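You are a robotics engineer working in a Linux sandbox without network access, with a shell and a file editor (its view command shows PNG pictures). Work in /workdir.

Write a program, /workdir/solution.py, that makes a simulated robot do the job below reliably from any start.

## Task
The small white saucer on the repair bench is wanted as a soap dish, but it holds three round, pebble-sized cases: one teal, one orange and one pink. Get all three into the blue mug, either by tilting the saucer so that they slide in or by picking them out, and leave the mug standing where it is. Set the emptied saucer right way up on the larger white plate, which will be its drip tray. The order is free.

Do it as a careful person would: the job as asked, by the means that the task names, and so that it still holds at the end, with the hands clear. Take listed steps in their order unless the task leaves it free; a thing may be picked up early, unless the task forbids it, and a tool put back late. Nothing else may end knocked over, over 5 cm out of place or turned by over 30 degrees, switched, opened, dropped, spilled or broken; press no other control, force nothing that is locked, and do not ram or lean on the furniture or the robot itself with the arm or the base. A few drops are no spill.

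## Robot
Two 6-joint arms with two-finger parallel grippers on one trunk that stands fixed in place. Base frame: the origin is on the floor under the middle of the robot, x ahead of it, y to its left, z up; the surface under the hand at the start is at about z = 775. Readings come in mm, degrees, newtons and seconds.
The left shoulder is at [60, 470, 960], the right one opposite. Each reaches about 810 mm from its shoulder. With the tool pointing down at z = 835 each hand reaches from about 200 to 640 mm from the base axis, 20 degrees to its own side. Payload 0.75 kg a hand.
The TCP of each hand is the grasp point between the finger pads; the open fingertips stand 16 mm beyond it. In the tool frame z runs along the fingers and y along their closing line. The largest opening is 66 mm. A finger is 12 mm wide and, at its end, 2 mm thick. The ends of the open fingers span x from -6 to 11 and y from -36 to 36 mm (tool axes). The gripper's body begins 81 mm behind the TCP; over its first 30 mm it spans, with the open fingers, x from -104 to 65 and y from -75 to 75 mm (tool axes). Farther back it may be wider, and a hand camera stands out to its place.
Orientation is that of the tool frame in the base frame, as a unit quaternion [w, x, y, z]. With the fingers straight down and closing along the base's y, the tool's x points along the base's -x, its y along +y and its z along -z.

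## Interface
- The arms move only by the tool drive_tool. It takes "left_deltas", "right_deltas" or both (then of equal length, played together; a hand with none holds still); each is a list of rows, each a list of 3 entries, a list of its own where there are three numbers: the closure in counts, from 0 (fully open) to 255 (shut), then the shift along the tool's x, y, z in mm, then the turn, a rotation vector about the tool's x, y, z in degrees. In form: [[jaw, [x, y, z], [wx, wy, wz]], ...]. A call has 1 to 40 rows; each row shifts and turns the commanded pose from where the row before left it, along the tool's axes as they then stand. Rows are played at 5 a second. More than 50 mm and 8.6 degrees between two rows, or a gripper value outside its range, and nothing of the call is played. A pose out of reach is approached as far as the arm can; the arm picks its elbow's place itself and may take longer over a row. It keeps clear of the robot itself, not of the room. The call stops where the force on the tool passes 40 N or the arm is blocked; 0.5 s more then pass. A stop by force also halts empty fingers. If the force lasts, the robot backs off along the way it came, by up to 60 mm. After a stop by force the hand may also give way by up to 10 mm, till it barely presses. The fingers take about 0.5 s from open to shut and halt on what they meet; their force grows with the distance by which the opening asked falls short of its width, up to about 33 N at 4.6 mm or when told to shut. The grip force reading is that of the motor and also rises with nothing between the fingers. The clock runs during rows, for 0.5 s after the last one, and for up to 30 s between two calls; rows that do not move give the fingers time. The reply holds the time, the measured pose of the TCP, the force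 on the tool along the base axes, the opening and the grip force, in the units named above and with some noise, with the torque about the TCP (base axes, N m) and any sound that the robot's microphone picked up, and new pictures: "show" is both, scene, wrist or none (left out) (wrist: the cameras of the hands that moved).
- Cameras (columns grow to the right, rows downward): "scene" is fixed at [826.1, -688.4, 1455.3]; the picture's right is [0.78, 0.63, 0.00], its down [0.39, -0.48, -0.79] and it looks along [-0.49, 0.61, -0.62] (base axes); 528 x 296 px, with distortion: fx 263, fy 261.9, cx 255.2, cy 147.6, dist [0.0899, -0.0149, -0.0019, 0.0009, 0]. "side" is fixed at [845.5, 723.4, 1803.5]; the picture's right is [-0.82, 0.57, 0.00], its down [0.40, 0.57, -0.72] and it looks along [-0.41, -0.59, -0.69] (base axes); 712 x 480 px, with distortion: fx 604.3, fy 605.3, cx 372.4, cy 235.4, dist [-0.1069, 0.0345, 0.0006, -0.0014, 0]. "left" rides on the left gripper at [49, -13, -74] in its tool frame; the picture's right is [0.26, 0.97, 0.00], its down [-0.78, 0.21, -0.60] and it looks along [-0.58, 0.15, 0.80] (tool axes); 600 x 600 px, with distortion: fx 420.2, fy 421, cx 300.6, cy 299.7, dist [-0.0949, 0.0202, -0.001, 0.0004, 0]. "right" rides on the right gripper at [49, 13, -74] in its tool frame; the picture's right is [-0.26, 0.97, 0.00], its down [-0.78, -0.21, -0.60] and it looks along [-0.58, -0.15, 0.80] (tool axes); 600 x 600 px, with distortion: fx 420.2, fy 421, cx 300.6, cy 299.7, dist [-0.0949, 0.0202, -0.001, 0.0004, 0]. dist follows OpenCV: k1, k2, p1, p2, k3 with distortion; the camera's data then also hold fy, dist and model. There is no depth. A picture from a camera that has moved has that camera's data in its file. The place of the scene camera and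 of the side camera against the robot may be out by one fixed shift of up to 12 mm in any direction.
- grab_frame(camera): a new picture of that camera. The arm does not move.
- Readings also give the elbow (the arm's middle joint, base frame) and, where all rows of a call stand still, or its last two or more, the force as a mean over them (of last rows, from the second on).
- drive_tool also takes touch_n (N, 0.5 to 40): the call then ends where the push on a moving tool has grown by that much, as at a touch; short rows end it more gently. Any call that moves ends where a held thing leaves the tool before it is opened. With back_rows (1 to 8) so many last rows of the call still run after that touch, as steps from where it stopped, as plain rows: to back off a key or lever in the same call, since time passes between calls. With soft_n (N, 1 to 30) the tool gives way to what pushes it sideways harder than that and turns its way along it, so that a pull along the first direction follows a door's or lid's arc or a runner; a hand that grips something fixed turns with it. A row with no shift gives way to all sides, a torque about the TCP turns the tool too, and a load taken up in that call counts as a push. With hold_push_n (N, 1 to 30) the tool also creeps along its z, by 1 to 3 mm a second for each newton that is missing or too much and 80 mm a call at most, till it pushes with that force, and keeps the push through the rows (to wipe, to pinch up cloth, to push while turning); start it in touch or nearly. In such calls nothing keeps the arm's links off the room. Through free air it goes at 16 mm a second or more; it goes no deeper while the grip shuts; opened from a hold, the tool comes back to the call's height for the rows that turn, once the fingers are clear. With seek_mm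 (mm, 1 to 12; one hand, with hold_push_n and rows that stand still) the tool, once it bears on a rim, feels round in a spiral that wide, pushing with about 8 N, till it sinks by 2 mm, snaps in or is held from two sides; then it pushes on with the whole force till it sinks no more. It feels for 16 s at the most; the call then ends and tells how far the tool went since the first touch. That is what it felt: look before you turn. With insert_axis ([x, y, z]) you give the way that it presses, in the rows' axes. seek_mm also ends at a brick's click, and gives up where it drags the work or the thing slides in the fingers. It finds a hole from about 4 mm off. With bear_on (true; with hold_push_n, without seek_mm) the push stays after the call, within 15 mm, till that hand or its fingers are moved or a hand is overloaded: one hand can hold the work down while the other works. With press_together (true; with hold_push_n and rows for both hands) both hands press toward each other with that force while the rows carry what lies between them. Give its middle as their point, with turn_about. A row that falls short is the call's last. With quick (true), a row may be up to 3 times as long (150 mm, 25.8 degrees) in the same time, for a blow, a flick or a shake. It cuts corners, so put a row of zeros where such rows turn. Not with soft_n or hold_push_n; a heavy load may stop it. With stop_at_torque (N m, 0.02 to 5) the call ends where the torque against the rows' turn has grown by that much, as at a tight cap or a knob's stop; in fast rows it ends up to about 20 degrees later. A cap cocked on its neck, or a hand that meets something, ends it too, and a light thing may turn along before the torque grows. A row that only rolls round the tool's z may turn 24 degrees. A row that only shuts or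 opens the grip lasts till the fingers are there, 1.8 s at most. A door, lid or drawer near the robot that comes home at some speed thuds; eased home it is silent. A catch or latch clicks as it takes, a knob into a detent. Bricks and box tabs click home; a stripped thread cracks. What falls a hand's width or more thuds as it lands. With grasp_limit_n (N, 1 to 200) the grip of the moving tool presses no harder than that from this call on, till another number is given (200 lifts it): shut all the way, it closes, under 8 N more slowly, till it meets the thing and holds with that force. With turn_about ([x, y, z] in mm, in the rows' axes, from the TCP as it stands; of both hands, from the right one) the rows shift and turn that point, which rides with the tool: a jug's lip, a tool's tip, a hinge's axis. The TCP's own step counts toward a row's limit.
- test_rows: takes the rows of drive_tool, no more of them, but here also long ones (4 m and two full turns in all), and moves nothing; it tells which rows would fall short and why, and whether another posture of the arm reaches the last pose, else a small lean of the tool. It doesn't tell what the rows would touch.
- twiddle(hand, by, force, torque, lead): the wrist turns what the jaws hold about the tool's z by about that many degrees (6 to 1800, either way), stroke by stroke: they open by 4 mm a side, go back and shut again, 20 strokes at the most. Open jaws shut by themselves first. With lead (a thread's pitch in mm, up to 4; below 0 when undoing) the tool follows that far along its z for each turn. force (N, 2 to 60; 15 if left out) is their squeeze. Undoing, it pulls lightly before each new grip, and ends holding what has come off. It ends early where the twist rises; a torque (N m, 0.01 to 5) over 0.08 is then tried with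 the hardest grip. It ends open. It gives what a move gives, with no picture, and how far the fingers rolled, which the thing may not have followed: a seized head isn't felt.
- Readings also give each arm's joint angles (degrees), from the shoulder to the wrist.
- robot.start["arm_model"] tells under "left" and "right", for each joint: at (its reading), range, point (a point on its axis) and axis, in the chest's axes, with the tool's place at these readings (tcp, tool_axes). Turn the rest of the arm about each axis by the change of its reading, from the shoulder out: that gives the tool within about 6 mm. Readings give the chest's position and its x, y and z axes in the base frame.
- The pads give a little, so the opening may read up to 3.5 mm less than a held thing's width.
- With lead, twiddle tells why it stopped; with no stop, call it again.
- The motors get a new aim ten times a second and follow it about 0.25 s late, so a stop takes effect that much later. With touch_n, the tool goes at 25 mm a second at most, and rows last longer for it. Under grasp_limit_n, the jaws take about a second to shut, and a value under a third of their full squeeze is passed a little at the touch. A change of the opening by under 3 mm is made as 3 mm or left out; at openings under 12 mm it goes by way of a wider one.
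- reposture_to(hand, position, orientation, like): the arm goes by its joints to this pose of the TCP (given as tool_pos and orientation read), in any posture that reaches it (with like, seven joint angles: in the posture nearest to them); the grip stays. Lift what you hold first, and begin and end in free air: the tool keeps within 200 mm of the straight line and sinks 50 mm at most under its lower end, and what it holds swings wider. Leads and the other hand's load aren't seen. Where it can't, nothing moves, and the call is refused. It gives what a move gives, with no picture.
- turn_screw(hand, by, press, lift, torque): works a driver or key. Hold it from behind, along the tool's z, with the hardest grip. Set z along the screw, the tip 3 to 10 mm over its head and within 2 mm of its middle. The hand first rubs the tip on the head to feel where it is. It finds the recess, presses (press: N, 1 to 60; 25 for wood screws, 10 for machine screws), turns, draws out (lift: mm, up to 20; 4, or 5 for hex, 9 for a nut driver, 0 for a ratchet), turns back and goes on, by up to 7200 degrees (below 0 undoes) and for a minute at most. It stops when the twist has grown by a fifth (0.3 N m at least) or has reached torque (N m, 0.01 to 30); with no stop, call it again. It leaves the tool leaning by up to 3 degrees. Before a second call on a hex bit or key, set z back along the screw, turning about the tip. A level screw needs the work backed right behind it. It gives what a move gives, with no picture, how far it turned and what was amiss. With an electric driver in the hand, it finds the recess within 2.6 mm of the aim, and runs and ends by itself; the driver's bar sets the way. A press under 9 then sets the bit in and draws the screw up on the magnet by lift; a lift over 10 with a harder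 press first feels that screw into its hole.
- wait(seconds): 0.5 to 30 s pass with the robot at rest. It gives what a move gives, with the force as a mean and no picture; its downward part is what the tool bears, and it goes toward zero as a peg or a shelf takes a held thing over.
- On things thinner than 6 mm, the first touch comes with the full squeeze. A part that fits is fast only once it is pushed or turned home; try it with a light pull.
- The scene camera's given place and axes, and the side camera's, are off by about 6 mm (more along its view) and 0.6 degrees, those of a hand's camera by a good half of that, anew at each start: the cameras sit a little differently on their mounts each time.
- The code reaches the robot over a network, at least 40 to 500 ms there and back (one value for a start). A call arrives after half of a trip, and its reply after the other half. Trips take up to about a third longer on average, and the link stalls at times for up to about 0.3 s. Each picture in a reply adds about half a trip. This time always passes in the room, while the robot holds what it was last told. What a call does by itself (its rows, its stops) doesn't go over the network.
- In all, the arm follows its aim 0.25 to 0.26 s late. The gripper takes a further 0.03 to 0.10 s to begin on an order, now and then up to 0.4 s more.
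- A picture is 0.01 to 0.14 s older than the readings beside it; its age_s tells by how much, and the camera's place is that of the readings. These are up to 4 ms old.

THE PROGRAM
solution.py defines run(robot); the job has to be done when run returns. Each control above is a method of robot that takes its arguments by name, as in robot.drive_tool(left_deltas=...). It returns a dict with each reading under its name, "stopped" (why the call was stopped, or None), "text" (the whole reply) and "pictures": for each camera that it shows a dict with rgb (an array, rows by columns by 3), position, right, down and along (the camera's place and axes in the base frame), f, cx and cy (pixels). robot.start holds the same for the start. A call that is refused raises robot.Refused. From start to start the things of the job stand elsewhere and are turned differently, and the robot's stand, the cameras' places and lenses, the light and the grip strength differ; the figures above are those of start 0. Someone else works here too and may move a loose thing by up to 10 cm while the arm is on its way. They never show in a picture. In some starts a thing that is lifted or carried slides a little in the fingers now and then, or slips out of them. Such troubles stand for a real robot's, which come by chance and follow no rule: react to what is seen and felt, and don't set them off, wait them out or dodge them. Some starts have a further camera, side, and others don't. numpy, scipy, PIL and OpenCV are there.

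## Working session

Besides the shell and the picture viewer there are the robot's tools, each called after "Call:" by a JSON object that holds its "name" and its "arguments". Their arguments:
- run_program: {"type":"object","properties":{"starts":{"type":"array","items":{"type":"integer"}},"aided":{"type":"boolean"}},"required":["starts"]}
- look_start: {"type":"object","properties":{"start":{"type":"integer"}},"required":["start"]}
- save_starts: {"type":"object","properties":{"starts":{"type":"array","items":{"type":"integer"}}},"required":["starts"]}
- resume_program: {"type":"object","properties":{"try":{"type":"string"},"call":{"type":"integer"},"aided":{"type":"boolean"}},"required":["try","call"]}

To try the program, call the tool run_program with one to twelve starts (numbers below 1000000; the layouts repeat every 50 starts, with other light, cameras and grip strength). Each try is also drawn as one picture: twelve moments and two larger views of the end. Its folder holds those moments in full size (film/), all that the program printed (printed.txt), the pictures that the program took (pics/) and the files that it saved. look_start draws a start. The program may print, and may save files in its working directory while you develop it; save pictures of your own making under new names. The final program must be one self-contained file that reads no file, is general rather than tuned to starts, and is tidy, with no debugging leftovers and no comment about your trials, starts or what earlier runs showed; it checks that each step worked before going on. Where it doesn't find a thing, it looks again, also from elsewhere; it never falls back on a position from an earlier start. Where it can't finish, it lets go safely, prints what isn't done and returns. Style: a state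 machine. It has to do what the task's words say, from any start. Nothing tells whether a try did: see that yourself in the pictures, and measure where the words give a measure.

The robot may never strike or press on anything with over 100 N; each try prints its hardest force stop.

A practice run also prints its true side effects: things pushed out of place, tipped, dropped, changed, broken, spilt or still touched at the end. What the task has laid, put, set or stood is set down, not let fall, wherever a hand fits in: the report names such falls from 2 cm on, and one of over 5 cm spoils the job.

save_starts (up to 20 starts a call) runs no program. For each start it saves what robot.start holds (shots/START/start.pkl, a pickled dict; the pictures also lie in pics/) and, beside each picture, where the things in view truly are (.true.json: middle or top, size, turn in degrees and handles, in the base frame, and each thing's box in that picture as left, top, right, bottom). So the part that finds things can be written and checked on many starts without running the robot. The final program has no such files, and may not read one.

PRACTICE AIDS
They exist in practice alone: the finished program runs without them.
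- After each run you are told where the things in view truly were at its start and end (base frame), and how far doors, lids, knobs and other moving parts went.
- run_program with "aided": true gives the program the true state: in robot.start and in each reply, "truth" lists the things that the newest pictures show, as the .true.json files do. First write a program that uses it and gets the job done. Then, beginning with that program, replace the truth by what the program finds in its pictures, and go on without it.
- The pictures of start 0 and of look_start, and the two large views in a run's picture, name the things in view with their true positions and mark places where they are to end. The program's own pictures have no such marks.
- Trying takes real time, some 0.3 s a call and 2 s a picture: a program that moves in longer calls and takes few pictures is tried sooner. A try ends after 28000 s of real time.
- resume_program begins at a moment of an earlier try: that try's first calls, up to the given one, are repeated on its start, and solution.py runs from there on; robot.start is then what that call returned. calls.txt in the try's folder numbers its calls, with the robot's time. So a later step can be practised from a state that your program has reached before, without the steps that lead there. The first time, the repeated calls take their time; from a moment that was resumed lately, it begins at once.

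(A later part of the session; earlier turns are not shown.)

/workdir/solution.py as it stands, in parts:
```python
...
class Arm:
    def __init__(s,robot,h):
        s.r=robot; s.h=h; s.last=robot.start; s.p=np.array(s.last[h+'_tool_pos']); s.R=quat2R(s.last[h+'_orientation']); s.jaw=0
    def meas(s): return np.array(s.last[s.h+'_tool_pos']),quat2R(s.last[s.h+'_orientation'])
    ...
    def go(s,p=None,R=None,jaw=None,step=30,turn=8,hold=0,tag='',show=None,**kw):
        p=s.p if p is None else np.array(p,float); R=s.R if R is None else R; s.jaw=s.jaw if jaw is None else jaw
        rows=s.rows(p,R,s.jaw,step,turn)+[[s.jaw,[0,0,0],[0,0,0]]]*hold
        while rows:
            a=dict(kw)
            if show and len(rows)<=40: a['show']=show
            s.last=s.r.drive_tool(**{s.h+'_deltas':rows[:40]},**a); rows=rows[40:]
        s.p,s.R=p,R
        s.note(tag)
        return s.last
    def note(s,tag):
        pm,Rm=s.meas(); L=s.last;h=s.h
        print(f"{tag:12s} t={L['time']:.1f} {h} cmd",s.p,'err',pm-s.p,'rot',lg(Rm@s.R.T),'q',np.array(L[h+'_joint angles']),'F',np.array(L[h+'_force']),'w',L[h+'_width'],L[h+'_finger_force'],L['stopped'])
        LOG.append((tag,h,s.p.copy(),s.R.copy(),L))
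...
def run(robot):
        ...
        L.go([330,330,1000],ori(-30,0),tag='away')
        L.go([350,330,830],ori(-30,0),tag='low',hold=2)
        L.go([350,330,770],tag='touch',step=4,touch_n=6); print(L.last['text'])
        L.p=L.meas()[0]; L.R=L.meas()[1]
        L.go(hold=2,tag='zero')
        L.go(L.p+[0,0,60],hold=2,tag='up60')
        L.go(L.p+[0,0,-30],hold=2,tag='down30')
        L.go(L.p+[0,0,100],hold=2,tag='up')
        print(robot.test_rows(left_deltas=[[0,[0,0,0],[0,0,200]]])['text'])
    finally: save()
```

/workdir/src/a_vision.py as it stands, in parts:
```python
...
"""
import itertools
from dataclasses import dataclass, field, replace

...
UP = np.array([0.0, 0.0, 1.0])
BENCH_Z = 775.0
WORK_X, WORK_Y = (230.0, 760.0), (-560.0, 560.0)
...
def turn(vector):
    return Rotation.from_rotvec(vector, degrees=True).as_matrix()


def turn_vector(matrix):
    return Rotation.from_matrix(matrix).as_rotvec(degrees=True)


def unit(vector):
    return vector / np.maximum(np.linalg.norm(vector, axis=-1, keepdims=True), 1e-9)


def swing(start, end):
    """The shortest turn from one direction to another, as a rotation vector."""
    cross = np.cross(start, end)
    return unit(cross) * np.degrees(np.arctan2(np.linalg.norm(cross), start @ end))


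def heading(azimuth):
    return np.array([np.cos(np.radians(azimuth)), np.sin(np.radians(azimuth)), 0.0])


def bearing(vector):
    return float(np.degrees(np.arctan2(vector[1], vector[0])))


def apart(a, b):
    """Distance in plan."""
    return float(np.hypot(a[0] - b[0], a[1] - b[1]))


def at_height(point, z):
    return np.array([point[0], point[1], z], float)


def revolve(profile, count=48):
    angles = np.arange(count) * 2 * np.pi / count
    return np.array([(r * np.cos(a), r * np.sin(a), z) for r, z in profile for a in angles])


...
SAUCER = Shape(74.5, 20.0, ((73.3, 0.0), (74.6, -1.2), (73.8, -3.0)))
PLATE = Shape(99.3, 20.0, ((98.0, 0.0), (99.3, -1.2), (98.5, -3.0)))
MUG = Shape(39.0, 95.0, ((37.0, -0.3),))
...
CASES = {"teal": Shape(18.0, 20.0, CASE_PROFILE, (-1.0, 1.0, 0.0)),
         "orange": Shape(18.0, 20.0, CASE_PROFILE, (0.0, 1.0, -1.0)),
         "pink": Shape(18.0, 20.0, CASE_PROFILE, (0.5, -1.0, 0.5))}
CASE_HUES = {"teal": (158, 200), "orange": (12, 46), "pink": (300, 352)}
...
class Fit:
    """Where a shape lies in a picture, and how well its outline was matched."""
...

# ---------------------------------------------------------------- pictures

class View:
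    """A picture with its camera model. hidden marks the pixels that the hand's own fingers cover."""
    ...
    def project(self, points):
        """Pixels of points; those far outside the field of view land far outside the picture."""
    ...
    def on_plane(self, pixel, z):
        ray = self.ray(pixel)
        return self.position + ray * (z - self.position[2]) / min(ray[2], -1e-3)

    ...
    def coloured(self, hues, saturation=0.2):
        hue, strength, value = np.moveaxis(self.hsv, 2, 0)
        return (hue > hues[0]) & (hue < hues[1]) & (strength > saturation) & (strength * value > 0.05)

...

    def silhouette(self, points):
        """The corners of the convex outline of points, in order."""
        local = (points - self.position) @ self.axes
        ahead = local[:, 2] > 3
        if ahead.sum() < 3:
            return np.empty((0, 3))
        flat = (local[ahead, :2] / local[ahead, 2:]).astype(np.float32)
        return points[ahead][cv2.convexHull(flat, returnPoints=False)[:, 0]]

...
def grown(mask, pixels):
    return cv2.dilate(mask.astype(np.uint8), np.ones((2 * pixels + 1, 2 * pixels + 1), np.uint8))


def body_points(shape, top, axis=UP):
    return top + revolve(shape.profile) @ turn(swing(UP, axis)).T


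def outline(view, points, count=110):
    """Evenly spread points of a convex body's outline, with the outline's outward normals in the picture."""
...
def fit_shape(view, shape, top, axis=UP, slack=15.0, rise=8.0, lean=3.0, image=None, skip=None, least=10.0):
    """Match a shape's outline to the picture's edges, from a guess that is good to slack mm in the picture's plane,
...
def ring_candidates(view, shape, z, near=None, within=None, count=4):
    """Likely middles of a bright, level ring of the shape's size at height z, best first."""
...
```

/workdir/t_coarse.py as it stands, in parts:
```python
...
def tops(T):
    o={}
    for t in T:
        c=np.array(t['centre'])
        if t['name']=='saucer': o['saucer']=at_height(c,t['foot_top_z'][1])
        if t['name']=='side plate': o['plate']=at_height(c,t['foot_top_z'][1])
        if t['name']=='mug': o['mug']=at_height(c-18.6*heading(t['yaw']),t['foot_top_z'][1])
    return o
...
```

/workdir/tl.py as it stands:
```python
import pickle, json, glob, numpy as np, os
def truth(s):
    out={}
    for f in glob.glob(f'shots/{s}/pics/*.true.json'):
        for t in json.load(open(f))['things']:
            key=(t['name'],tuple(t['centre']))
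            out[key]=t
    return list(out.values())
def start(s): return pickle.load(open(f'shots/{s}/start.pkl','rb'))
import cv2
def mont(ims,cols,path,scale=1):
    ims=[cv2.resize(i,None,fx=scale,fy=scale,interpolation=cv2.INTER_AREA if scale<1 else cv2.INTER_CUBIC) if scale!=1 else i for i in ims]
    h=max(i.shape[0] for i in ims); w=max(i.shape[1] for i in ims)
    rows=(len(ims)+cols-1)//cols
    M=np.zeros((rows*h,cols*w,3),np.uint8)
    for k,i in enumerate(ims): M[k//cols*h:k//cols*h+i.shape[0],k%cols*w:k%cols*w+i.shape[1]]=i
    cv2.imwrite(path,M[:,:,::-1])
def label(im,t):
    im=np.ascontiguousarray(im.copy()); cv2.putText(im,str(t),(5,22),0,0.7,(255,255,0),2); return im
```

```bash
cd /workdir; cat > src/b_arm.py <<'EOF'


# ---------------------------------------------------------------- the arms

DOWN = np.diag([-1.0, 1.0, -1.0])
UPPER_ARM, FOREARM, HAND = 305.9, 300.0, 200.0
REACH = 584.0                        # shoulder to wrist; beyond it the joints' friction reads like a collision
TRAVEL_Z = 940.0                     # clears the mug with a load in the fingers and a sagging arm
WIDEST = 66.0
TIPS = np.array([2.9, 0.0, 16.0])    # midway between the fingertips, in the tool frame
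FINGER_EDGES = (((7.7, 2.6, 16.0), (12.7, 12.8, -8.3), 0.08, 1.0, 20),
                ((7.6, 0.0, 16.0), (-1.9, 0.0, 16.0), 0.1, 0.9, 10),
                ((-1.9, 0.0, 16.0), (-10.4, 2.3, -8.3), 0.05, 1.6, 25))


class Setback(Exception):
    """A step did not work."""


@dataclass(frozen=True)
class Pose:
    position: np.ndarray
    axes: np.ndarray

    def place(self, points):
        return self.position + np.asarray(points) @ self.axes.T

    def local(self, points):
        return (np.asarray(points) - self.position) @ self.axes

    def moved(self, shift):
        return Pose(self.position + shift, self.axes)

    def backed(self, distance):
        return self.moved(-distance * self.axes[:, 2])


def pointing(azimuth, tilt=0.0, roll=0.0):
    """Tool axes with the fingers leant from straight down toward the azimuth, then rolled about their length."""
    return turn([0, 0, azimuth]) @ turn([0, -tilt, 0]) @ DOWN @ turn([0, 0, roll])


def finger_points(opening, side, lengths=(0, 4, 8, 12, 18, 25, 35, 45, 57, 70, 97)):
    points = []
    for length in lengths:
        wide, thick = min(length, 68), min(length, 60)
        for x in np.linspace(-3 - 0.38 * wide, 8 + 0.3 * wide + 6 * (length > 50), 4):
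            points += [(x, side * (opening / 2 + y), TIPS[2] - length) for y in (0.08 * thick, 2 + 0.47 * thick)]
    return np.array(points)


def box_points(*spans):
    return np.array(list(itertools.product(*(np.linspace(a, b, 2 + int((b - a) / 30)) for a, b in spans))))


def gripper_points(opening):
    return np.vstack([finger_points(opening, -1), finger_points(opening, 1),
                      box_points((-25, 25), (-75, 75), (-111, -81)), box_points((25, 65), (-27, 27), (-98, -74)),
                      box_points((-104, -55), (-25, 25), (-140, -92)), box_points((-30, 30), (-35, 35), (-220, -111))])


class Arm:
    """One arm with its hand camera.

    aim is the commanded pose and pose the one read from the motors. The true hand is turned against the reading by
    a skew, part of it fixed in the arm's plane and part in the tool, which is learnt from the look of level rims.
    """

    def __init__(self, robot, side):
        self.robot, self.side = robot, side
        self.shoulder = np.add(robot.start["chest position"], robot.start["arm_model"][side]["point"][1])
        self.read(robot.start)
        self.aim, self.opening = self.pose, WIDEST
        self.skew, self.skew_covariance = np.zeros(6), np.eye(6) * 2.0 ** 2
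        view = View(robot.start["pictures"][side])
        self.mount = Pose(self.pose.local(view.position), self.pose.axes.T @ view.axes)
        self.given_mount, self.finger_views = self.mount, []
        self.calibrate(view)

    def read(self, reply):
        w, x, y, z = reply[f"{self.side}_orientation"]
        self.pose = Pose(np.array(reply[f"{self.side}_tool_pos"]), Rotation.from_quat([x, y, z, w]).as_matrix())
        self.width = reply[f"{self.side}_width"]

    # -- kinematics

    def posture(self, pose):
        """A pose as the wrist's azimuth and distance in plan, the tool's height, and its lean and twist."""
        wrist = pose.backed(HAND).position - self.shoulder
        local = turn([0, 0, -bearing(wrist)]) @ pose.axes
        lean = swing(-UP, local[:, 2])
        twist = turn_vector(DOWN @ turn(-lean) @ local)[2]
        return np.array([bearing(wrist), np.hypot(*wrist[:2]), pose.position[2], lean[0], lean[1], twist])

    def from_posture(self, posture):
        """The pose of a posture, drawn in toward the shoulder where it is out of reach."""
        azimuth, distance, z, lean_x, lean_y, twist = posture
        axes = turn([0, 0, azimuth]) @ turn([lean_x, lean_y, 0]) @ DOWN @ turn([0, 0, twist])
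        distance = min(distance, np.sqrt((REACH + 6) ** 2 - (z - HAND * axes[2, 2] - self.shoulder[2]) ** 2))
        return Pose(at_height(self.shoulder + distance * heading(azimuth) + HAND * axes[:, 2], z), axes)

    def reaches(self, pose, bent=True):
        """Whether the pose is well within the joints' ranges; bent keeps the wrist clear of its straight posture."""
        wrist = pose.backed(HAND).position - self.shoulder
        span = np.linalg.norm(wrist)
        if not 170 < span < REACH:
            return False
        droop = np.arccos((span ** 2 + FOREARM ** 2 - UPPER_ARM ** 2) / (2 * span * FOREARM))
        local = pointing(bearing(wrist), 90 + np.degrees(np.arcsin(wrist[2] / span) - droop)).T @ pose.axes
        pitch = np.degrees(np.arccos(local[2, 2]))
        roll = np.degrees(np.arctan2(local[2, 1], -local[2, 0]))
        return not bent or (local[0, 2] > 0.2 and pitch < 118 and max(abs(roll), abs(self.posture(pose)[5])) < 163)

    def skew_basis(self, pose):
        return np.hstack([turn([0, 0, self.posture(pose)[0]]), pose.axes])

    def true(self, pose=None):
        """The hand as it truly stands at a pose that is read, or at the present one."""
        pose = pose or self.pose
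        return Pose(pose.position, turn(self.skew_basis(pose) @ self.skew) @ pose.axes)

    def bringing(self, point, target, axes):
        """The pose with these axes that brings a point of the tool to the target."""
        return Pose(target - self.true(Pose(target, axes)).axes @ point, axes)

    # -- motion

    def drive(self, path, rest=1, **options):
        """Lead the commanded pose along a path. Returns the last reply; its "stopped" tells if it was cut short."""
        jaw = round(255 * (1 - self.opening / WIDEST))
        path = list(path) + [path[-1] if path else self.aim] * rest
        for first in range(0, len(path), 40):
            rows = []
            for pose in path[first:first + 40]:
                rows.append([jaw, self.aim.local(pose.position).tolist(),
                             turn_vector(self.aim.axes.T @ pose.axes).tolist()])
                self.aim = pose
            reply = self.robot.drive_tool(**{f"{self.side}_deltas": rows}, **options)
            self.read(reply)
            if reply["stopped"]:
                self.aim = self.pose
                break
        return reply

    def follow(self, path):
        stopped = self.drive(path)["stopped"]
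        if stopped:
            raise Setback(f"the {self.side} arm was stopped ({stopped})")

    def line(self, shift, step):
        count = int(np.linalg.norm(shift) / step) + 1
        return [self.aim.moved(shift * k / count) for k in range(1, count + 1)]

    def sweep(self, postures, step):
        """The path from the commanded pose through some postures."""
        path, start = [self.aim], self.posture(self.aim)
        for end in postures:
            for count in itertools.count(1):
                leg = [self.from_posture(p) for p in np.linspace(start, end, count + 1)[1:]]
                if all(np.linalg.norm(b.position - a.position) < step
                       and np.linalg.norm(turn_vector(a.axes.T @ b.axes)) < 8 for a, b in zip(path[-1:] + leg, leg)):
                    break
            path, start = path + leg, end
        return path[1:]

    def travel(self, goal, step=35.0, height=TRAVEL_Z):
        """Go up, across above everything on the bench, and down to the goal."""
        start, end = self.posture(self.aim), self.posture(goal)
        above = [np.r_[p[:2], max(p[2], height), p[3:]] for p in (start, end)]
        self.follow(self.sweep([*above, end], step))

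    def shift(self, shift, step=10.0):
        self.follow(self.line(np.asarray(shift, float), step))

    def arrive(self, position, step=6.0):
        """Go the last stretch by the readings, and return what is left over.

        Joint friction makes the tool drop when it is corrected upward or inward, so only other errors are corrected.
        """
        self.shift(position - self.pose.position, step)
        outward = heading(self.posture(self.pose)[0])
        for _ in range(2):
            error = position - self.pose.position
            error -= max(error[2], 0) * UP + min(error @ outward, 0) * outward
            if np.linalg.norm(error) > 1.5:
                self.shift(error, step)
        return position - self.pose.position

    def grip(self, opening, **options):
        self.opening = opening
        self.drive([], rest=5, **options)

    def park(self):
        pose = self.from_posture([-np.sign(self.shoulder[1]) * 15, 250, 1080, 0, 0, 0])
        if np.linalg.norm(self.aim.position - pose.position) > 10:
            self.travel(pose)

    # -- sight

    def viewpoint(self, point, nearest=220):
        """A pose from which the camera sees the point as closely and as steeply as the arm allows."""
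        sight = self.mount.axes @ unit(np.array([0.0, -0.15, 1.0]))
        for distance, tilt in itertools.product(range(nearest, 700, 40), (-20, -10, 0, 10)):
            axes = pointing(bearing(point - self.shoulder), tilt)
            pose = Pose(point - axes @ (self.mount.position + distance * sight), axes)
            if pose.position[2] >= TRAVEL_Z and self.reaches(pose):
                return pose
        raise Setback(f"the {self.side} hand has no view of the place")

    def look(self):
        view = View(self.drive([], rest=2, show="wrist")["pictures"][self.side])
        if len(self.finger_views) < 3 and self.opening > 40:
            self.calibrate(view)
        self.place_camera(view)
        for side in (-1, 1):
            for lengths in ((0, 25), (25, 45), (45, 70)):
                view.hidden |= grown(view.cover(self.true().place(finger_points(self.width, side, lengths))), 3)
        return view

    def place_camera(self, view):
        hand = self.true()
        view.position, view.axes = hand.place(self.mount.position), hand.axes @ self.mount.axes

    def calibrate(self, view):
        """Find the camera's place on the hand: the one that lays the fingers' edges on edges of its pictures."""
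        view = copy.copy(view)
        view.position, view.axes = self.given_mount.position, self.given_mount.axes
        points, along = [], []
        for side, (start, end, first, last, count) in itertools.product((-1, 1), FINGER_EDGES):
            start, end = (np.add([start, end], [0, self.width / 2, 0]) * [1, side, 1])
            points += [start + t * (end - start) for t in np.linspace(first, last, count)]
            along += [unit(end - start)] * count
        points = np.array(points)
        across = unit(view.project(points + along) - view.project(points))[:, ::-1] * [1, -1]
        self.finger_views.append((view, points, across))
        best = np.zeros(3)
        for blur, spans, steps in ((1.4, (8, 8, 16), (0.67, 0.67, 1.6)), (0.6, (0.7, 0.7, 1.6), (0.14, 0.14, 0.32))):
            shifts = best + np.array(list(itertools.product(
                *(np.arange(-span, span + 0.01, step) for span, step in zip(spans, steps))))) @ view.axes.T
            best = shifts[np.argmax(sum(seen.edge_strength(edge - shifts[:, None], normals, blur).mean(axis=1)
                                        for seen, edge, normals in self.finger_views))]
        self.mount = self.given_mount.moved(best)

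    def level(self, view, rim):
        """Learn the skew from the fit of a rim that is known to be level, and correct the view by it."""
        basis = self.skew_basis(self.pose)[:2]
        self.skew_covariance += np.eye(6) * 0.4 ** 2
        noise = rim.covariance[3:, 3:] + np.eye(2) * 0.4 ** 2
        error = swing(rim.axis, UP)[:2]
        inverse = np.linalg.inv(basis @ self.skew_covariance @ basis.T + noise)
        if error @ inverse @ error > 25:
            return rim
        gain = self.skew_covariance @ basis.T @ inverse
        before = self.true()
        self.skew += gain @ error
        self.skew_covariance -= gain @ basis @ self.skew_covariance
        self.place_camera(view)
        after = self.true()
        return replace(rim, top=after.place(before.local(rim.top)), axis=after.axes @ before.axes.T @ rim.axis)
EOF
python3 - <<'EOF'
import re
p='/workdir/src/a_vision.py'; s=open(p).read()
s=s.replace("import itertools\n","import copy\nimport itertools\n")
s=s.replace('''    def silhouette(self, points):''','''    def edge_strength(self, points, normals, blur):
        """From 0 to 1, how sharply the colour changes along the given normals at the points' pixels."""
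        down, right = np.gradient(cv2.GaussianBlur(np.sqrt(self.rgb), (0, 0), blur), axis=(0, 1))
        pixels = np.clip(self.project(points).round().astype(int), 0, np.array(self.white.shape[::-1]) - 1)
        rows, columns = pixels[..., 1], pixels[..., 0]
        change = np.linalg.norm(right[rows, columns] * normals[:, :1] + down[rows, columns] * normals[:, 1:], axis=-1)
        return change / (change + 0.12)

    def silhouette(self, points):''')
open(p,'w').write(s)
EOF
cat > src/c_scene.py <<'EOF'


# ---------------------------------------------------------------- the scene

RIMS = {"saucer": SAUCER, "plate": PLATE, "mug": MUG}
HOLLOWS = {"saucer": (14.0, 38.0), "plate": (13.0, 65.0)}    # depth under the rim, radius of the floor
STAND_HEIGHT = 45.0                                          # the saucer's foot over the bench, on the tape roll
HANDLE_RADIUS, HANDLE_Z = 78.0, BENCH_Z + 87.0


def middle(case):
    return case.top - 10.0 * case.axis


def gap(points, centre, radius, top):
    """Distance of points from an upright cylinder; negative inside it."""
    beside = np.hypot(points[..., 0] - centre[0], points[..., 1] - centre[1]) - radius
    above = points[..., 2] - top
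    return np.where((beside > 0) & (above > 0), np.hypot(beside, above), np.maximum(beside, above))


class Scene:
    """Where the things of the job were last seen."""

    def __init__(self):
        self.rims, self.cases, self.in_mug = {}, {}, set()

    def inside(self, name, points):
        """The height of a dish's inner face under points."""
        depth, floor = HOLLOWS[name]
        rim, radius = self.rims[name], RIMS[name].radius
        offset = np.asarray(points)[..., :2] - rim.top[:2]
        sunk = np.clip((radius - np.linalg.norm(offset, axis=-1)) / (radius - floor), 0, 1)
        return rim.top[2] - depth * sunk - offset @ rim.axis[:2] / rim.axis[2]

    def clearance(self, points, but=None):
        """Distance of points from the bench and from all things on it but one case."""
        gaps = [points[..., 2] - BENCH_Z]
        for name, rim in self.rims.items():
            top = self.inside(name, points) if name in HOLLOWS else rim.top[2]
            gaps.append(gap(points, rim.top, RIMS[name].radius, top))
        for name, case in self.cases.items():
            if name != but:
                gaps.append(gap(points, middle(case), 18.0, middle(case)[2] + 18.0 - 8.0 * abs(case.axis[2])))
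        return np.min(gaps, axis=0)

    def room(self, pose, opening, but=None):
        """The gripper's least clearance, as a share of the margin it needs. The mug's handle may point any way."""
        local = gripper_points(opening)
        points, margins = pose.place(local), 5.0 + 0.13 * (TIPS[2] - local[:, 2])
        handle = np.maximum(gap(points, self.rims["mug"].top, HANDLE_RADIUS, HANDLE_Z) / margins, 0.15)
        return float(min(np.min(self.clearance(points, but) / margins), handle.min(), 1.0))

    def find_rim(self, view, name, heights, near=None, rise=8.0, lean=3.0):
        """The best fit of a dish's or the mug's rim at one of the heights, or None."""
        shape = RIMS[name]
        others = [rim.top for other, rim in self.rims.items() if other != name]
        fits = [] if near is None else [fit_shape(view, shape, near.top, near.axis, 10.0, rise, lean)]
        if not fits or fits[0].matched < 0.85:
            for z in heights:
                guesses = ring_candidates(view, shape, z, near and near.top, 140.0)
                fits += [fit_shape(view, shape, guess, UP, 10.0, rise, lean) for guess in guesses]
        fits = [fit for fit in fits if fit.matched > 0.62 and fit.seen > 0.25
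                and min(abs(fit.top[2] - z) for z in heights) < 22]
        return max(fits, key=lambda fit: fit.matched * fit.seen ** 0.3, default=None)

    def under_pixel(self, view, pixel, height):
        """Where the ray of a pixel is the given height over what lies beneath it."""
        for name in HOLLOWS:
            if name in self.rims:
                point = self.rims[name].top
                for _ in range(3):
                    point = view.on_plane(pixel, self.inside(name, point) + height)
                if apart(point, self.rims[name].top) < RIMS[name].radius - 8:
                    return point
        return view.on_plane(pixel, BENCH_Z + height)

    def find_case(self, view, name):
        """The best fit of a case that lies flat or stands on edge outside the mug, or None."""
        shape = CASES[name]
        masks = {other: view.coloured(hues) for other, hues in CASE_HUES.items()}
        own = masks.pop(name) & (view.hidden == 0) & (view.cover(body_points(MUG, self.rims["mug"].top)) == 0)
        others = cv2.morphologyEx(np.any(list(masks.values()), axis=0).astype(np.uint8), cv2.MORPH_OPEN, np.ones((5, 5)))
        count, labels, stats, centres = cv2.connectedComponentsWithStats(
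            cv2.morphologyEx(own.astype(np.uint8), cv2.MORPH_OPEN, np.ones((3, 3))))
        best, best_overlap = None, 0.6
        for index in 1 + np.argsort(-stats[1:, cv2.CC_STAT_AREA])[:6]:
            blob, guess = labels == index, self.under_pixel(view, centres[index], 10.0)
            expected = view.cover(body_points(shape, guess + 10.0 * UP)).sum()
            if not (WORK_X[0] < guess[0] < WORK_X[1] and 0.3 * expected < blob.sum() < 1.7 * expected):
                continue
            on_edge = self.under_pixel(view, centres[index], 18.0)
            for centre, axis in [(guess, UP)] + [(on_edge, heading(azimuth)) for azimuth in range(0, 180, 30)]:
                fit = fit_shape(view, shape, centre + 10.0 * axis, axis, 7.0, 5.0, 6.0, skip=others, least=5.0)
                cover = (view.cover(body_points(shape, fit.top, fit.axis)) > others) & (view.hidden == 0)
                overlap = (cover & blob).sum() / (cover | blob).sum()
                if overlap > best_overlap and fit.matched > 0.5:
                    best, best_overlap = fit, overlap + 0.04 * (axis is UP)
                if best_overlap > 0.92:
                    return best
        return best

    def seen_in_mug(self, view, name):
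        mug = self.rims["mug"].top
        opening = view.cover(mug + revolve(((33.0, 0.0),))) > view.hidden
        return (view.coloured(CASE_HUES[name], 0.3) & opening).sum() > 0.03 * max(opening.sum(), 1000)


# ---------------------------------------------------------------- planning

@dataclass(frozen=True)
class Grasp:
    score: float
    arm: Arm = None
    name: str = None
    axes: np.ndarray = None
    opening: float = 0.0


def grasp_point(case, axes):
    """Where the fingertips go: just under the case's middle, and past it the more the fingers lean."""
    lean = at_height(axes[:, 2], 0.0)
    return middle(case) + 8.0 * lean + (5.0 * np.linalg.norm(lean) - 2.5) * UP


def tool_directions(arm, point):
    azimuth = bearing(point - arm.shoulder)
    for tilt in (0, 10, 20, 25, 30, 35, 40, 45, 50):
        for aside, roll in itertools.product(range(-90, 90, 10), (0, 180)):
            yield pointing(azimuth + aside, tilt, roll), tilt / 200 + abs(aside + roll) / 4000


def plan_grasp(arm, scene, name):
    """The roomiest way for an arm to take a case across its round side or by its faces."""
    case, best = scene.cases[name], Grasp(-np.inf)
    for axes, cost in tool_directions(arm, case.top):
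        askew = abs(axes[:, 1] @ case.axis)
        pose = Pose(grasp_point(case, axes) - axes @ TIPS, axes)
        if 1.0 - cost > best.score and not 0.25 < askew < 0.98 and arm.reaches(pose):
            opening = 48.0 if askew < 0.5 else 42.0
            score = scene.room(pose, opening, but=name) - cost
            if score > best.score and arm.reaches(pose.backed(100.0)):
                best = Grasp(score, arm, name, axes, opening)
    return best


def plan_drop(arm, scene):
    """The most upright tool axes with which an arm gets into the mug, or None."""
    mug = scene.rims["mug"].top
    for tilt in (0, 10, 20, 30, 40):
        pose = Pose(mug, pointing(bearing(mug - arm.shoulder), tilt))
        if arm.reaches(pose) and arm.reaches(pose.backed(100.0)):
            return pose.axes
    return None


def plan_next_pick(arms, scene):
    """The first grasp of the order whose worst grasp is best; an arm that can't reach the mug has to pass on."""
    @functools.cache
    def best(name, rest):
        later = copy.copy(scene)
        later.cases = {other: scene.cases[other] for other in (name, *rest)}
        grasps = [plan_grasp(arm, later, name) for arm in arms]
        return max((replace(grasp, score=grasp.score - 0.5 * (plan_drop(arm, scene) is None))
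                    for arm, grasp in zip(arms, grasps)), key=lambda grasp: grasp.score)

    orders = [[best(name, frozenset(order[k + 1:])) for k, name in enumerate(order)]
              for order in itertools.permutations(scene.cases)]
    return max(orders, key=lambda grasps: sum(min(max(grasp.score, -2.0), 0.6) + 0.1 * max(grasp.score, 0.0)
                                              for grasp in grasps) - 9 * (grasps[0].arm is None))[0]
EOF
sed -i 's/^import itertools$/import functools\nimport itertools/' src/a_vision.py
cat > src/d_job.py <<'EOF'


# ---------------------------------------------------------------- the job

class Job:
    """The state machine. Each state does one step, checks it, and returns the next state."""

    def __init__(self, robot):
        self.robot, self.scene = robot, Scene()
        self.arms = [Arm(robot, "left"), Arm(robot, "right")]
        self.grasp = None

    def use(self, arm):
        for other in self.arms:
            if other is not arm:
                other.park()
        return arm

    def track(self, arm, view, name):
        """Find a rim near where it was, in a picture of the arm's camera. Returns whether it is there."""
        known = self.scene.rims[name]
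        rim = self.scene.find_rim(view, name, [known.top[2]], known)
        if rim:
            self.scene.rims[name] = arm.level(view, rim)
        return rim is not None

    def inspect(self):
        arm = self.use(self.arms[0])
        arm.opening = WIDEST
        arm.travel(arm.viewpoint(self.scene.rims["saucer"].top))
        view = arm.look()
        if not self.track(arm, view, "saucer"):
            raise Setback("the saucer is not where it was")
        found = {name: self.scene.find_case(view, name) for name in CASES if name not in self.scene.in_mug}
        self.scene.cases = {name: case for name, case in found.items() if case}
        return self.pick if self.scene.cases else None

    def pick(self):
        grasp = self.grasp = plan_next_pick(self.arms, self.scene)
        arm, name = self.use(grasp.arm), grasp.name

        def goal():
            return arm.bringing(TIPS, grasp_point(self.scene.cases[name], grasp.axes), grasp.axes)

        arm.opening = grasp.opening
        arm.travel(goal().backed(100.0))
        for distance in (35.0, None):
            view = arm.look()
            self.track(arm, view, "saucer")
            case = self.scene.find_case(view, name)
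            if not case or apart(case.top, self.scene.cases[name].top) > 25:
                raise Setback(f"the {name} case is not where it was")
            self.scene.cases[name] = case
            if distance:
                arm.shift(goal().backed(distance).position - arm.aim.position, 15.0)
        print("left over", arm.arrive(goal().position))
        view = arm.look()
        case = self.scene.find_case(view, name)
        print("at grasp", case and arm.true().local(middle(case)), arm.true().local(middle(self.scene.cases[name])))
        arm.grip(0.0)
        arm.travel(arm.aim.backed(20.0).moved(80.0 * UP), step=20.0)
        del self.scene.cases[name]
        if not 15 < arm.width < 40:
            raise Setback(f"the {name} case is not in the fingers")
        return self.deposit

    def deposit(self):
        arm, name = self.grasp.arm, self.grasp.name
        axes = plan_drop(arm, self.scene)

        def goal():
            return arm.bringing(TIPS, self.scene.rims["mug"].top, axes).backed(-15.0)

        arm.travel(goal().backed(100.0), step=25.0)
        for distance in (45.0, None):
            view = arm.look()
            view.hidden |= grown(view.coloured(CASE_HUES[name]), 4)
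            if not self.track(arm, view, "mug"):
                raise Setback("the mug is not where it was")
            if distance:
                arm.shift(goal().backed(distance).position - arm.aim.position, 15.0)
        print("left over", arm.arrive(goal().position))
        arm.look()
        arm.grip(arm.width + 7.0)
        arm.shift(-90.0 * axes[:, 2], 25.0)
        arm.opening = WIDEST
        view = arm.look()
        self.track(arm, view, "mug")
        print("in mug", self.scene.seen_in_mug(view, name))
        self.scene.in_mug.add(name)
        return self.inspect

    def run(self):
        state = self.survey
        while state:
            print("STATE", state.__name__)
            state = state()


def run(robot):
    Job(robot).run()
EOF
cat > src/z_dev.py <<'EOF'


# ================= development only =================
import pickle, time, traceback
np.set_printoptions(precision=1, suppress=True, linewidth=200)
USE_TRUTH = True
_LOG, _VIEWS = [], []
class _Spy:
    def __init__(s, r): s.r = r; s.start = r.start; s.Refused = r.Refused; _LOG.append(('start', {}, r.start))
    def __getattr__(s, n):
        def f(**kw):
            out = getattr(s.r, n)(**kw); _LOG.append((n, kw, out))
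            if n == 'drive_tool':
                h = 'left' if 'left_deltas' in kw else 'right'
                print(f"   [{len(_LOG)-1}] t={out['time']:.1f} {h[0]} n={len(kw[h+'_deltas'])} p", np.array(out[h+'_tool_pos']), 'q', np.array(out[h+'_joint angles'])[[0,1,3,4,5,6]].round().astype(int),
                      'F', np.array(out[h+'_force']).round().astype(int), 'w', out[h+'_width'], out[h+'_finger_force'], out['stopped'] or '', 'PIC' if out['pictures'] else '')
                if out['stopped'] or 'sound' in out['text'] or 'heard' in out['text']: print('   TEXT', [l for l in out['text'].split('\n') if not l.startswith(('left_','right_','chest','time'))])
            return out
        return f
_init = View.__init__
def _vinit(self, picture):
    _init(self, picture); self.raw = picture['rgb']; self.marks = []; self.n = len(_LOG) - 1; _VIEWS.append(self)
View.__init__ = _vinit
def _marked(fn, shapes):
    def f(self, view, name, *a, **k):
        t = time.process_time(); fit = fn(self, view, name, *a, **k)
        if fit:
            view.marks.append(view.project(outline(view, body_points(shapes[name], fit.top, fit.axis), 60)[0]))
            print(f'      {name}', fit.top, 'tilt', swing(UP, fit.axis)[:2], f'm {fit.matched:.2f} s {fit.seen:.2f} sd', np.sqrt(np.diag(fit.covariance)), f'{time.process_time()-t:.1f}s')
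        else: print(f'      {name} NOT FOUND {time.process_time()-t:.1f}s')
        return fit
    return f
Scene.find_rim = _marked(Scene.find_rim, RIMS); Scene.find_case = _marked(Scene.find_case, CASES)
_level = Arm.level
def _lv(self, view, rim):
    out = _level(self, view, rim); print('      ->', out.top, 'skew', self.skew, 'mount', self.mount.position); return out
Arm.level = _lv
_plan = plan_next_pick
def plan_next_pick(arms, scene):
    t = time.process_time(); g = _plan(arms, scene)
    if g.arm: print('      PLAN', g.name, g.arm.side, round(g.score, 2), 'posture', g.arm.posture(Pose(scene.cases[g.name].top, g.axes)), f'{time.process_time()-t:.1f}s')
    return g
def _truth_survey(self):
    for t in self.robot.start['truth']:
        c = np.array(t['centre'])
        if t['name'] == 'saucer': self.scene.rims['saucer'] = Fit(at_height(c, t['foot_top_z'][1]), UP)
        if t['name'] == 'side plate': self.scene.rims['plate'] = Fit(at_height(c, t['foot_top_z'][1]), UP)
        if t['name'] == 'mug': self.scene.rims['mug'] = Fit(at_height(c - 18.6 * heading(t['yaw']), t['foot_top_z'][1]), UP)
    return self.inspect
if USE_TRUTH: Job.survey = _truth_survey
_run = run
def run(robot):
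    try: _run(_Spy(robot))
    except Exception: traceback.print_exc(file=__import__('sys').stdout)
    finally:
        if not getattr(robot, 'replay', False): pickle.dump(_LOG, open('log.pkl', 'wb'))
        tiles = []
        for v in _VIEWS[2:]:
            im = np.ascontiguousarray(v.raw.copy())
            cv2.drawContours(im, cv2.findContours(v.hidden, cv2.RETR_LIST, cv2.CHAIN_APPROX_SIMPLE)[0], -1, (255, 255, 0), 1)
            for m in v.marks:
                for q in m: cv2.circle(im, (int(round(q[0])), int(round(q[1]))), 2, (255, 0, 0), -1)
            cv2.putText(im, str(v.n), (5, 30), 0, 1, (0, 255, 0), 2)
            k = 600 / max(im.shape[:2]); im = cv2.resize(im, None, fx=k, fy=k); T = np.zeros((600, 600, 3), np.uint8); T[:im.shape[0], :im.shape[1]] = im[:600, :600]; tiles.append(T)
        pickle.dump({v.n: cv2.imencode('.jpg', t[:, :, ::-1])[1] for v, t in zip(_VIEWS[2:], tiles)} if False else [(v.n, cv2.imencode('.jpg', t)[1]) for v, t in zip(_VIEWS[2:], tiles)], open('tiles.pkl', 'wb'))
EOF
cat > build.sh <<'EOF'
#!/bin/bash
# build.sh [final]
cd /workdir
if [ "$1" = final ]; then cat src/[a-y]_*.py > solution.py; else cat src/[a-z]_*.py > solution.py; fi
python3 -m py_compile solution.py && wc -l solution.py
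EOF
chmod +x build.sh; ./build.sh
cat > tiles.py <<'EOF'
import sys,pickle,cv2,glob
from tl import mont
d=sys.argv[1]; d=d if '/' in d or d=='.' else sorted(glob.glob(f'runs/{int(d):03d}_*'))[0]
T=pickle.load(open(d+'/tiles.pkl','rb'))
lo,hi=(int(sys.argv[2]),int(sys.argv[3])) if len(sys.argv)>3 else (0,9999)
ims=[cv2.imdecode(j,1) for n,j in T if lo<=n<=hi]
cols=int(sys.argv[4]) if len(sys.argv)>4 else (3 if len(ims)<=6 else 4 if len(ims)<=12 else 6)
mont(ims,cols,'v/a.png',min(1,1500/(600*cols))); print([n for n,j in T])
EOF
cat > replay.py <<'EOF'
import sys,pickle,glob,runpy,os
d=sorted(glob.glob(f'/workdir/runs/{int(sys.argv[1]):03d}_*'))[0]
L=pickle.load(open(d+'/log.pkl','rb'))
class R:
    replay=True
    class Refused(Exception): pass
    def __init__(s): s.start=L[0][2]; s.i=0
    def drive_tool(s,**kw):
        h='left_deltas' if 'left_deltas' in kw else 'right_deltas'
        if kw.get('show'):
            s.i+=1
            while not (L[s.i][0]=='drive_tool' and L[s.i][1].get('show')): s.i+=1
            return L[s.i][2]
        if s.i+1<len(L) and L[s.i+1][0]=='drive_tool' and not L[s.i+1][1].get('show'): s.i+=1
        j=s.i
        while L[j][0]=='grab_frame': j-=1
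        return dict(L[j][2],pictures={})
    def grab_frame(s,camera):
        s.i+=1
        while not (L[s.i][0]=='grab_frame' and L[s.i][1]['camera']==camera): s.i+=1
        return L[s.i][2]
os.chdir('/workdir/v'); runpy.run_path('/workdir/solution.py')['run'](R())
EOF
python3 - <<'EOF'
import sys,time; sys.path.insert(0,'/workdir')
import os; os.chdir('/workdir')
from solution import *
from tl import *
import solution
class R: pass
for s in (0,2,10):
    r=R(); r.start=start(s); r.start['truth']=truth(s)
    t=time.time(); J=Job(r); print('init',time.time()-t,[a.mount.position for a in J.arms]); J.survey()
    S=J.scene.rims['saucer'].top
    J.scene.cases={n:Fit(S+d,UP) for n,d in (('teal',[0,-21,6]),('orange',[20,12,6]),('pink',[-20,12,6]))}
    for a in J.arms:
        p=a.from_posture(a.posture(a.pose)); assert np.allclose(p.position,a.pose.position) and np.allclose(p.axes,a.pose.axes)
        print(a.posture(a.pose),a.reaches(a.pose),a.viewpoint(S).position,a.posture(a.viewpoint(S)), plan_drop(a,J.scene) is not None)
    while J.scene.cases:
        g=solution.plan_next_pick(J.arms,J.scene); del J.scene.cases[g.name]
EOF
```

```text
889 solution.py
init 0.9169580936431885 [array([ 47.3, -12.8, -70.4]), array([ 46.9,   9.8, -67.6])]
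[ -60.6  448.7 1089.9   -0.     0.7  -60.5] True [ 368.4   27.4 1047.6] [ -55.3  504.9 1047.6    0.6  -10.    -3.2] True
[  29.5  388.2 1056.5    0.1    0.6   29.5] True [429.9 -94.6 966.5] [ 45.4 527.1 966.5   0.   -0.    1.8] False
      PLAN pink left 0.84 posture [-56.3 569.6 846.   11.9 -27.5 -23.4] 1.0s
      PLAN orange left 0.54 posture [-40.4 578.5 846.  -38.2 -32.3  49.8] 0.3s
      PLAN teal left 0.8 posture [-53.2 572.4 846.   -0.  -40.    0. ] 0.1s
init 0.8658750057220459 [array([ 47.1, -11.6, -71.6]), array([ 53.1,  14.7, -80.4])]
[ -59.9  420.5 1076.1   -0.1    0.7  -59.9] True [420.3  26.  951.1] [-51.1 537.  951.1   0.3 -10.   -1.6] True
[  50.4  403.1 1056.6    0.     0.5   50.3] True [426.5 -60.4 943.9] [ 48.3 514.7 943.9  -0.2 -10.    1.3] True
      PLAN pink left 0.9 posture [-52.5 559.4 846.    7.6 -18.5 -22.4] 0.9s
      PLAN teal right 0.95 posture [ 45.  566.  846.    1.8  -9.8 -10.6] 0.2s
      PLAN orange right 0.9 posture [ 46.4 569.4 846.    0.  -20.   -0. ] 0.0s
init 0.8585188388824463 [array([ 48.4, -13.1, -71. ]), array([ 52.1,  16.7, -77.5])]
[ -61.2  466.  1055.8   -0.     0.7  -61.2] True [ 369.    26.8 1046.9] [ -55.3  505.6 1046.9    0.6  -10.    -3.2] True
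[  49.2  352.4 1121.5    0.     0.5   49.1] True [438.7 -96.5 956.5] [ 44.6 531.8 956.5   0.   -0.    1. ] False
      PLAN pink left 0.84 posture [-56.3 569.5 846.   11.9 -27.5 -23.4] 0.9s
      PLAN orange right 0.45 posture [ 43.1 568.  846.    0.  -10.   -0. ] 0.3s
      PLAN teal left 0.8 posture [-53.2 572.3 846.   -0.  -40.   -0. ] 0.1s
```

Call:
{"name": "run_program", "arguments": {"starts": [0], "aided": true}}

```text
start 0: the program ran to its end; ended at 72 s after 28 calls; force stops 0; side effects: none; picture: runs/007_start0/film.png
truly, at the start (base frame, mm): earplug case middle [480.0, -91.0, 836.0], turned -90.0 degrees; mug middle [406.0, 208.0, 822.0], turned -94.0 degrees; earplug case middle [500.0, -58.0, 836.0], turned -90.0 degrees; earplug case middle [460.0, -58.0, 836.0], turned -90.0 degrees; saucer middle [480.0, -70.0, 830.0], turned -90.0 degrees; side plate middle [457.0, -307.0, 785.0], turned -71.0 degrees; duct tape middle [480.0, -70.0, 799.0], turned -90.0 degrees; valve middle [680.0, -280.0, 820.0], turned -90.0 degrees; valve middle [680.0, -350.0, 820.0], turned -90.0 degrees; valve middle [680.0, -420.0, 820.0], turned -90.0 degrees; fume extractor switch middle [690.0, -511.0, 908.0], turned to -0.0 degrees (shut 0.0, open 36.0); valve tray middle [680.0, -350.0, 783.0], turned -90.0 degrees; nine volt battery middle [662.0, -140.0, 787.0], turned -90.0 degrees; nine volt battery middle [662.0, -70.0, 787.0], turned -90.0 degrees; fume extractor middle [700.0, -514.0, 835.0], turned -20.0 degrees
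truly, at the end (base frame, mm): earplug case middle [406.0, 229.0, 792.0], turned -55.0 degrees; mug middle [406.0, 208.0, 822.0], turned -94.0 degrees; earplug case middle [498.0, -55.0, 836.0], turned -99.0 degrees; earplug case middle [456.0, -54.0, 838.0], turned -89.0 degrees; saucer middle [476.0, -67.0, 830.0], turned -89.0 degrees; side plate middle [457.0, -307.0, 785.0], turned -71.0 degrees; duct tape middle [480.0, -70.0, 799.0], turned -90.0 degrees; nine volt battery middle [662.0, -70.0, 787.0], turned -90.0 degrees; nine volt battery middle [662.0, -140.0, 787.0], turned -90.0 degrees; nine volt battery middle [662.0, 0.0, 787.0], turned -90.0 degrees; battery tray middle [700.0, -70.0, 781.0], turned -90.0 degrees; aa cell middle [737.0, -70.0, 786.0], turned -90.0 degrees; aa cell middle [737.0, -115.0, 786.0], turned -90.0 degrees; valve middle [680.0, -280.0, 820.0], turned -90.0 degrees; aa cell middle [737.0, -25.0, 786.0], turned -90.0 degrees; aa cell middle [737.0, -160.0, 786.0], turned -90.0 degrees
truly, parts that move: fume extractor switch turns from 0 (shut) to 36 (open) degrees: -0 at the start, -0 to -0 on the way, -0 at the end
.5  0.   0.3 -1.8 -2.5] mount [ 47.3 -12.8 -70.4]
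   [18] t=47.3 l n=10 p [413.7 220.2 879.3] q [35 21 96  0 61  0] F [ 2 -2  5] w 33.1 32.9  
   [19] t=48.5 l n=2 p [413.4 220.2 878. ] q [35 21 97  0 61  0] F [ 3 -1  7] w 33.1 33.0  
left over [-3.1  1.8 -0.4]
   [20] t=49.7 l n=2 p [413.1 220.3 877.6] q [35 21 97  0 61  0] F [2 0 6] w 33.1 33.0  PIC
   [21] t=52.2 l n=5 p [412.2 220.1 875.9] q [35 21 97  0 61  0] F [ 0 -1  4] w 40.2 0.1  
   [22] t=54.1 l n=5 p [409.1 221.8 946.1] q [35 17 89  0 76  0] F [ 0 -1 -8] w 40.2 0.1  
   [23] t=55.5 l n=2 p [409.6 222.4 948.5] q [35 17 88  1 76  0] F [-1  1 -8] w 66.0 0.1  PIC
      mug [408.8 222.5 876.6] tilt [ 1.1 -1. ] m 0.90 s 1.00 sd [0.1 0.1 0.4 0.8 0.8] 0.0s
      -> [408.1 221.8 876.6] skew [-3.   0.6  0.   0.7 -1.8 -2.2] mount [ 47.3 -12.8 -70.4]
in mug True
STATE inspect
   [24] t=58.7 l n=10 p [ 361.9   20.9 1048. ] q [56 33 44  0 93  3] F [-14  22 -10] w 66.0 0.1  
   [25] t=59.9 l n=2 p [ 361.9   20.6 1048.2] q [56 33 44  0 92  3] F [-12  20  -8] w 66.0 0.0  PIC
      saucer [479.1 -76.2 847.7] tilt [0.5 2.7] m 1.00 s 1.00 sd [0.5 0.4 0.8 0.4 0.4] 0.0s
      -> [485.2 -78.  852.3] skew [-2.   0.5  0.   0.4 -3.1 -1.7] mount [ 47.3 -12.8 -70.4]
      orange [515.8 -71.9 844. ] tilt [0.  2.7] m 0.99 s 0.85 sd [1.6 1.1 2.4 2.4 3. ] 0.1s
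      pink [472.8 -72.4 846. ] tilt [2.3 4.4] m 1.00 s 0.85 sd [1.1 1.  2.2 2.4 2.7] 0.0s
STATE pick
      PLAN orange right -1.98 posture [ 44.7 547.  844.  -11.1 -16.7  33.6] 1.1s
   [26] t=65.7 l n=17 p [ 302.7  405.8 1076.2] q [ 14 -20 108   1  93  -1] F [12 -3  5] w 66.0 0.1  
   [27] t=70.1 r n=17 p [482.6 -80.9 945.5] q [ 47  35  62 -12  67  39] F [-15 -18  -4] w 48.1 0.1  
   [28] t=71.3 r n=2 p [482.6 -80.6 945.7] q [ 47  35  62 -12  67  39] F [-14 -16  -4] w 48.1 0.0  PIC
      saucer [469.9 -50.9 847.7] tilt [ 6.2 -0.5] m 0.98 s 0.46 sd [2.6 1.  0.9 1.4 1.9] 0.3s
      -> [468.4 -59.7 845.7] skew [-1.4  2.1  0.   2.3  0.9 -0.8] mount [ 46.9   9.8 -67.6]
      orange [495.1 -46.4 843.8] tilt [3.7 0.4] m 0.92 s 0.92 sd [0.8 0.3 0.6 1.3 2.8] 0.0s
Traceback (most recent call last):
  File "solution.py", line 877, in run
    try: _run(_Spy(robot))
         ~~~~^^^^^^^^^^^^^
  File "solution.py", line 824, in run
    Job(robot).run()
    ~~~~~~~~~~~~~~^^
  File "solution.py", line 820, in run
    state = state()
  File "solution.py", line 775, in pick
    raise Setback(f"the {name} case is not where it was")
<run_path>.Setback: the orange case is not where it was
```

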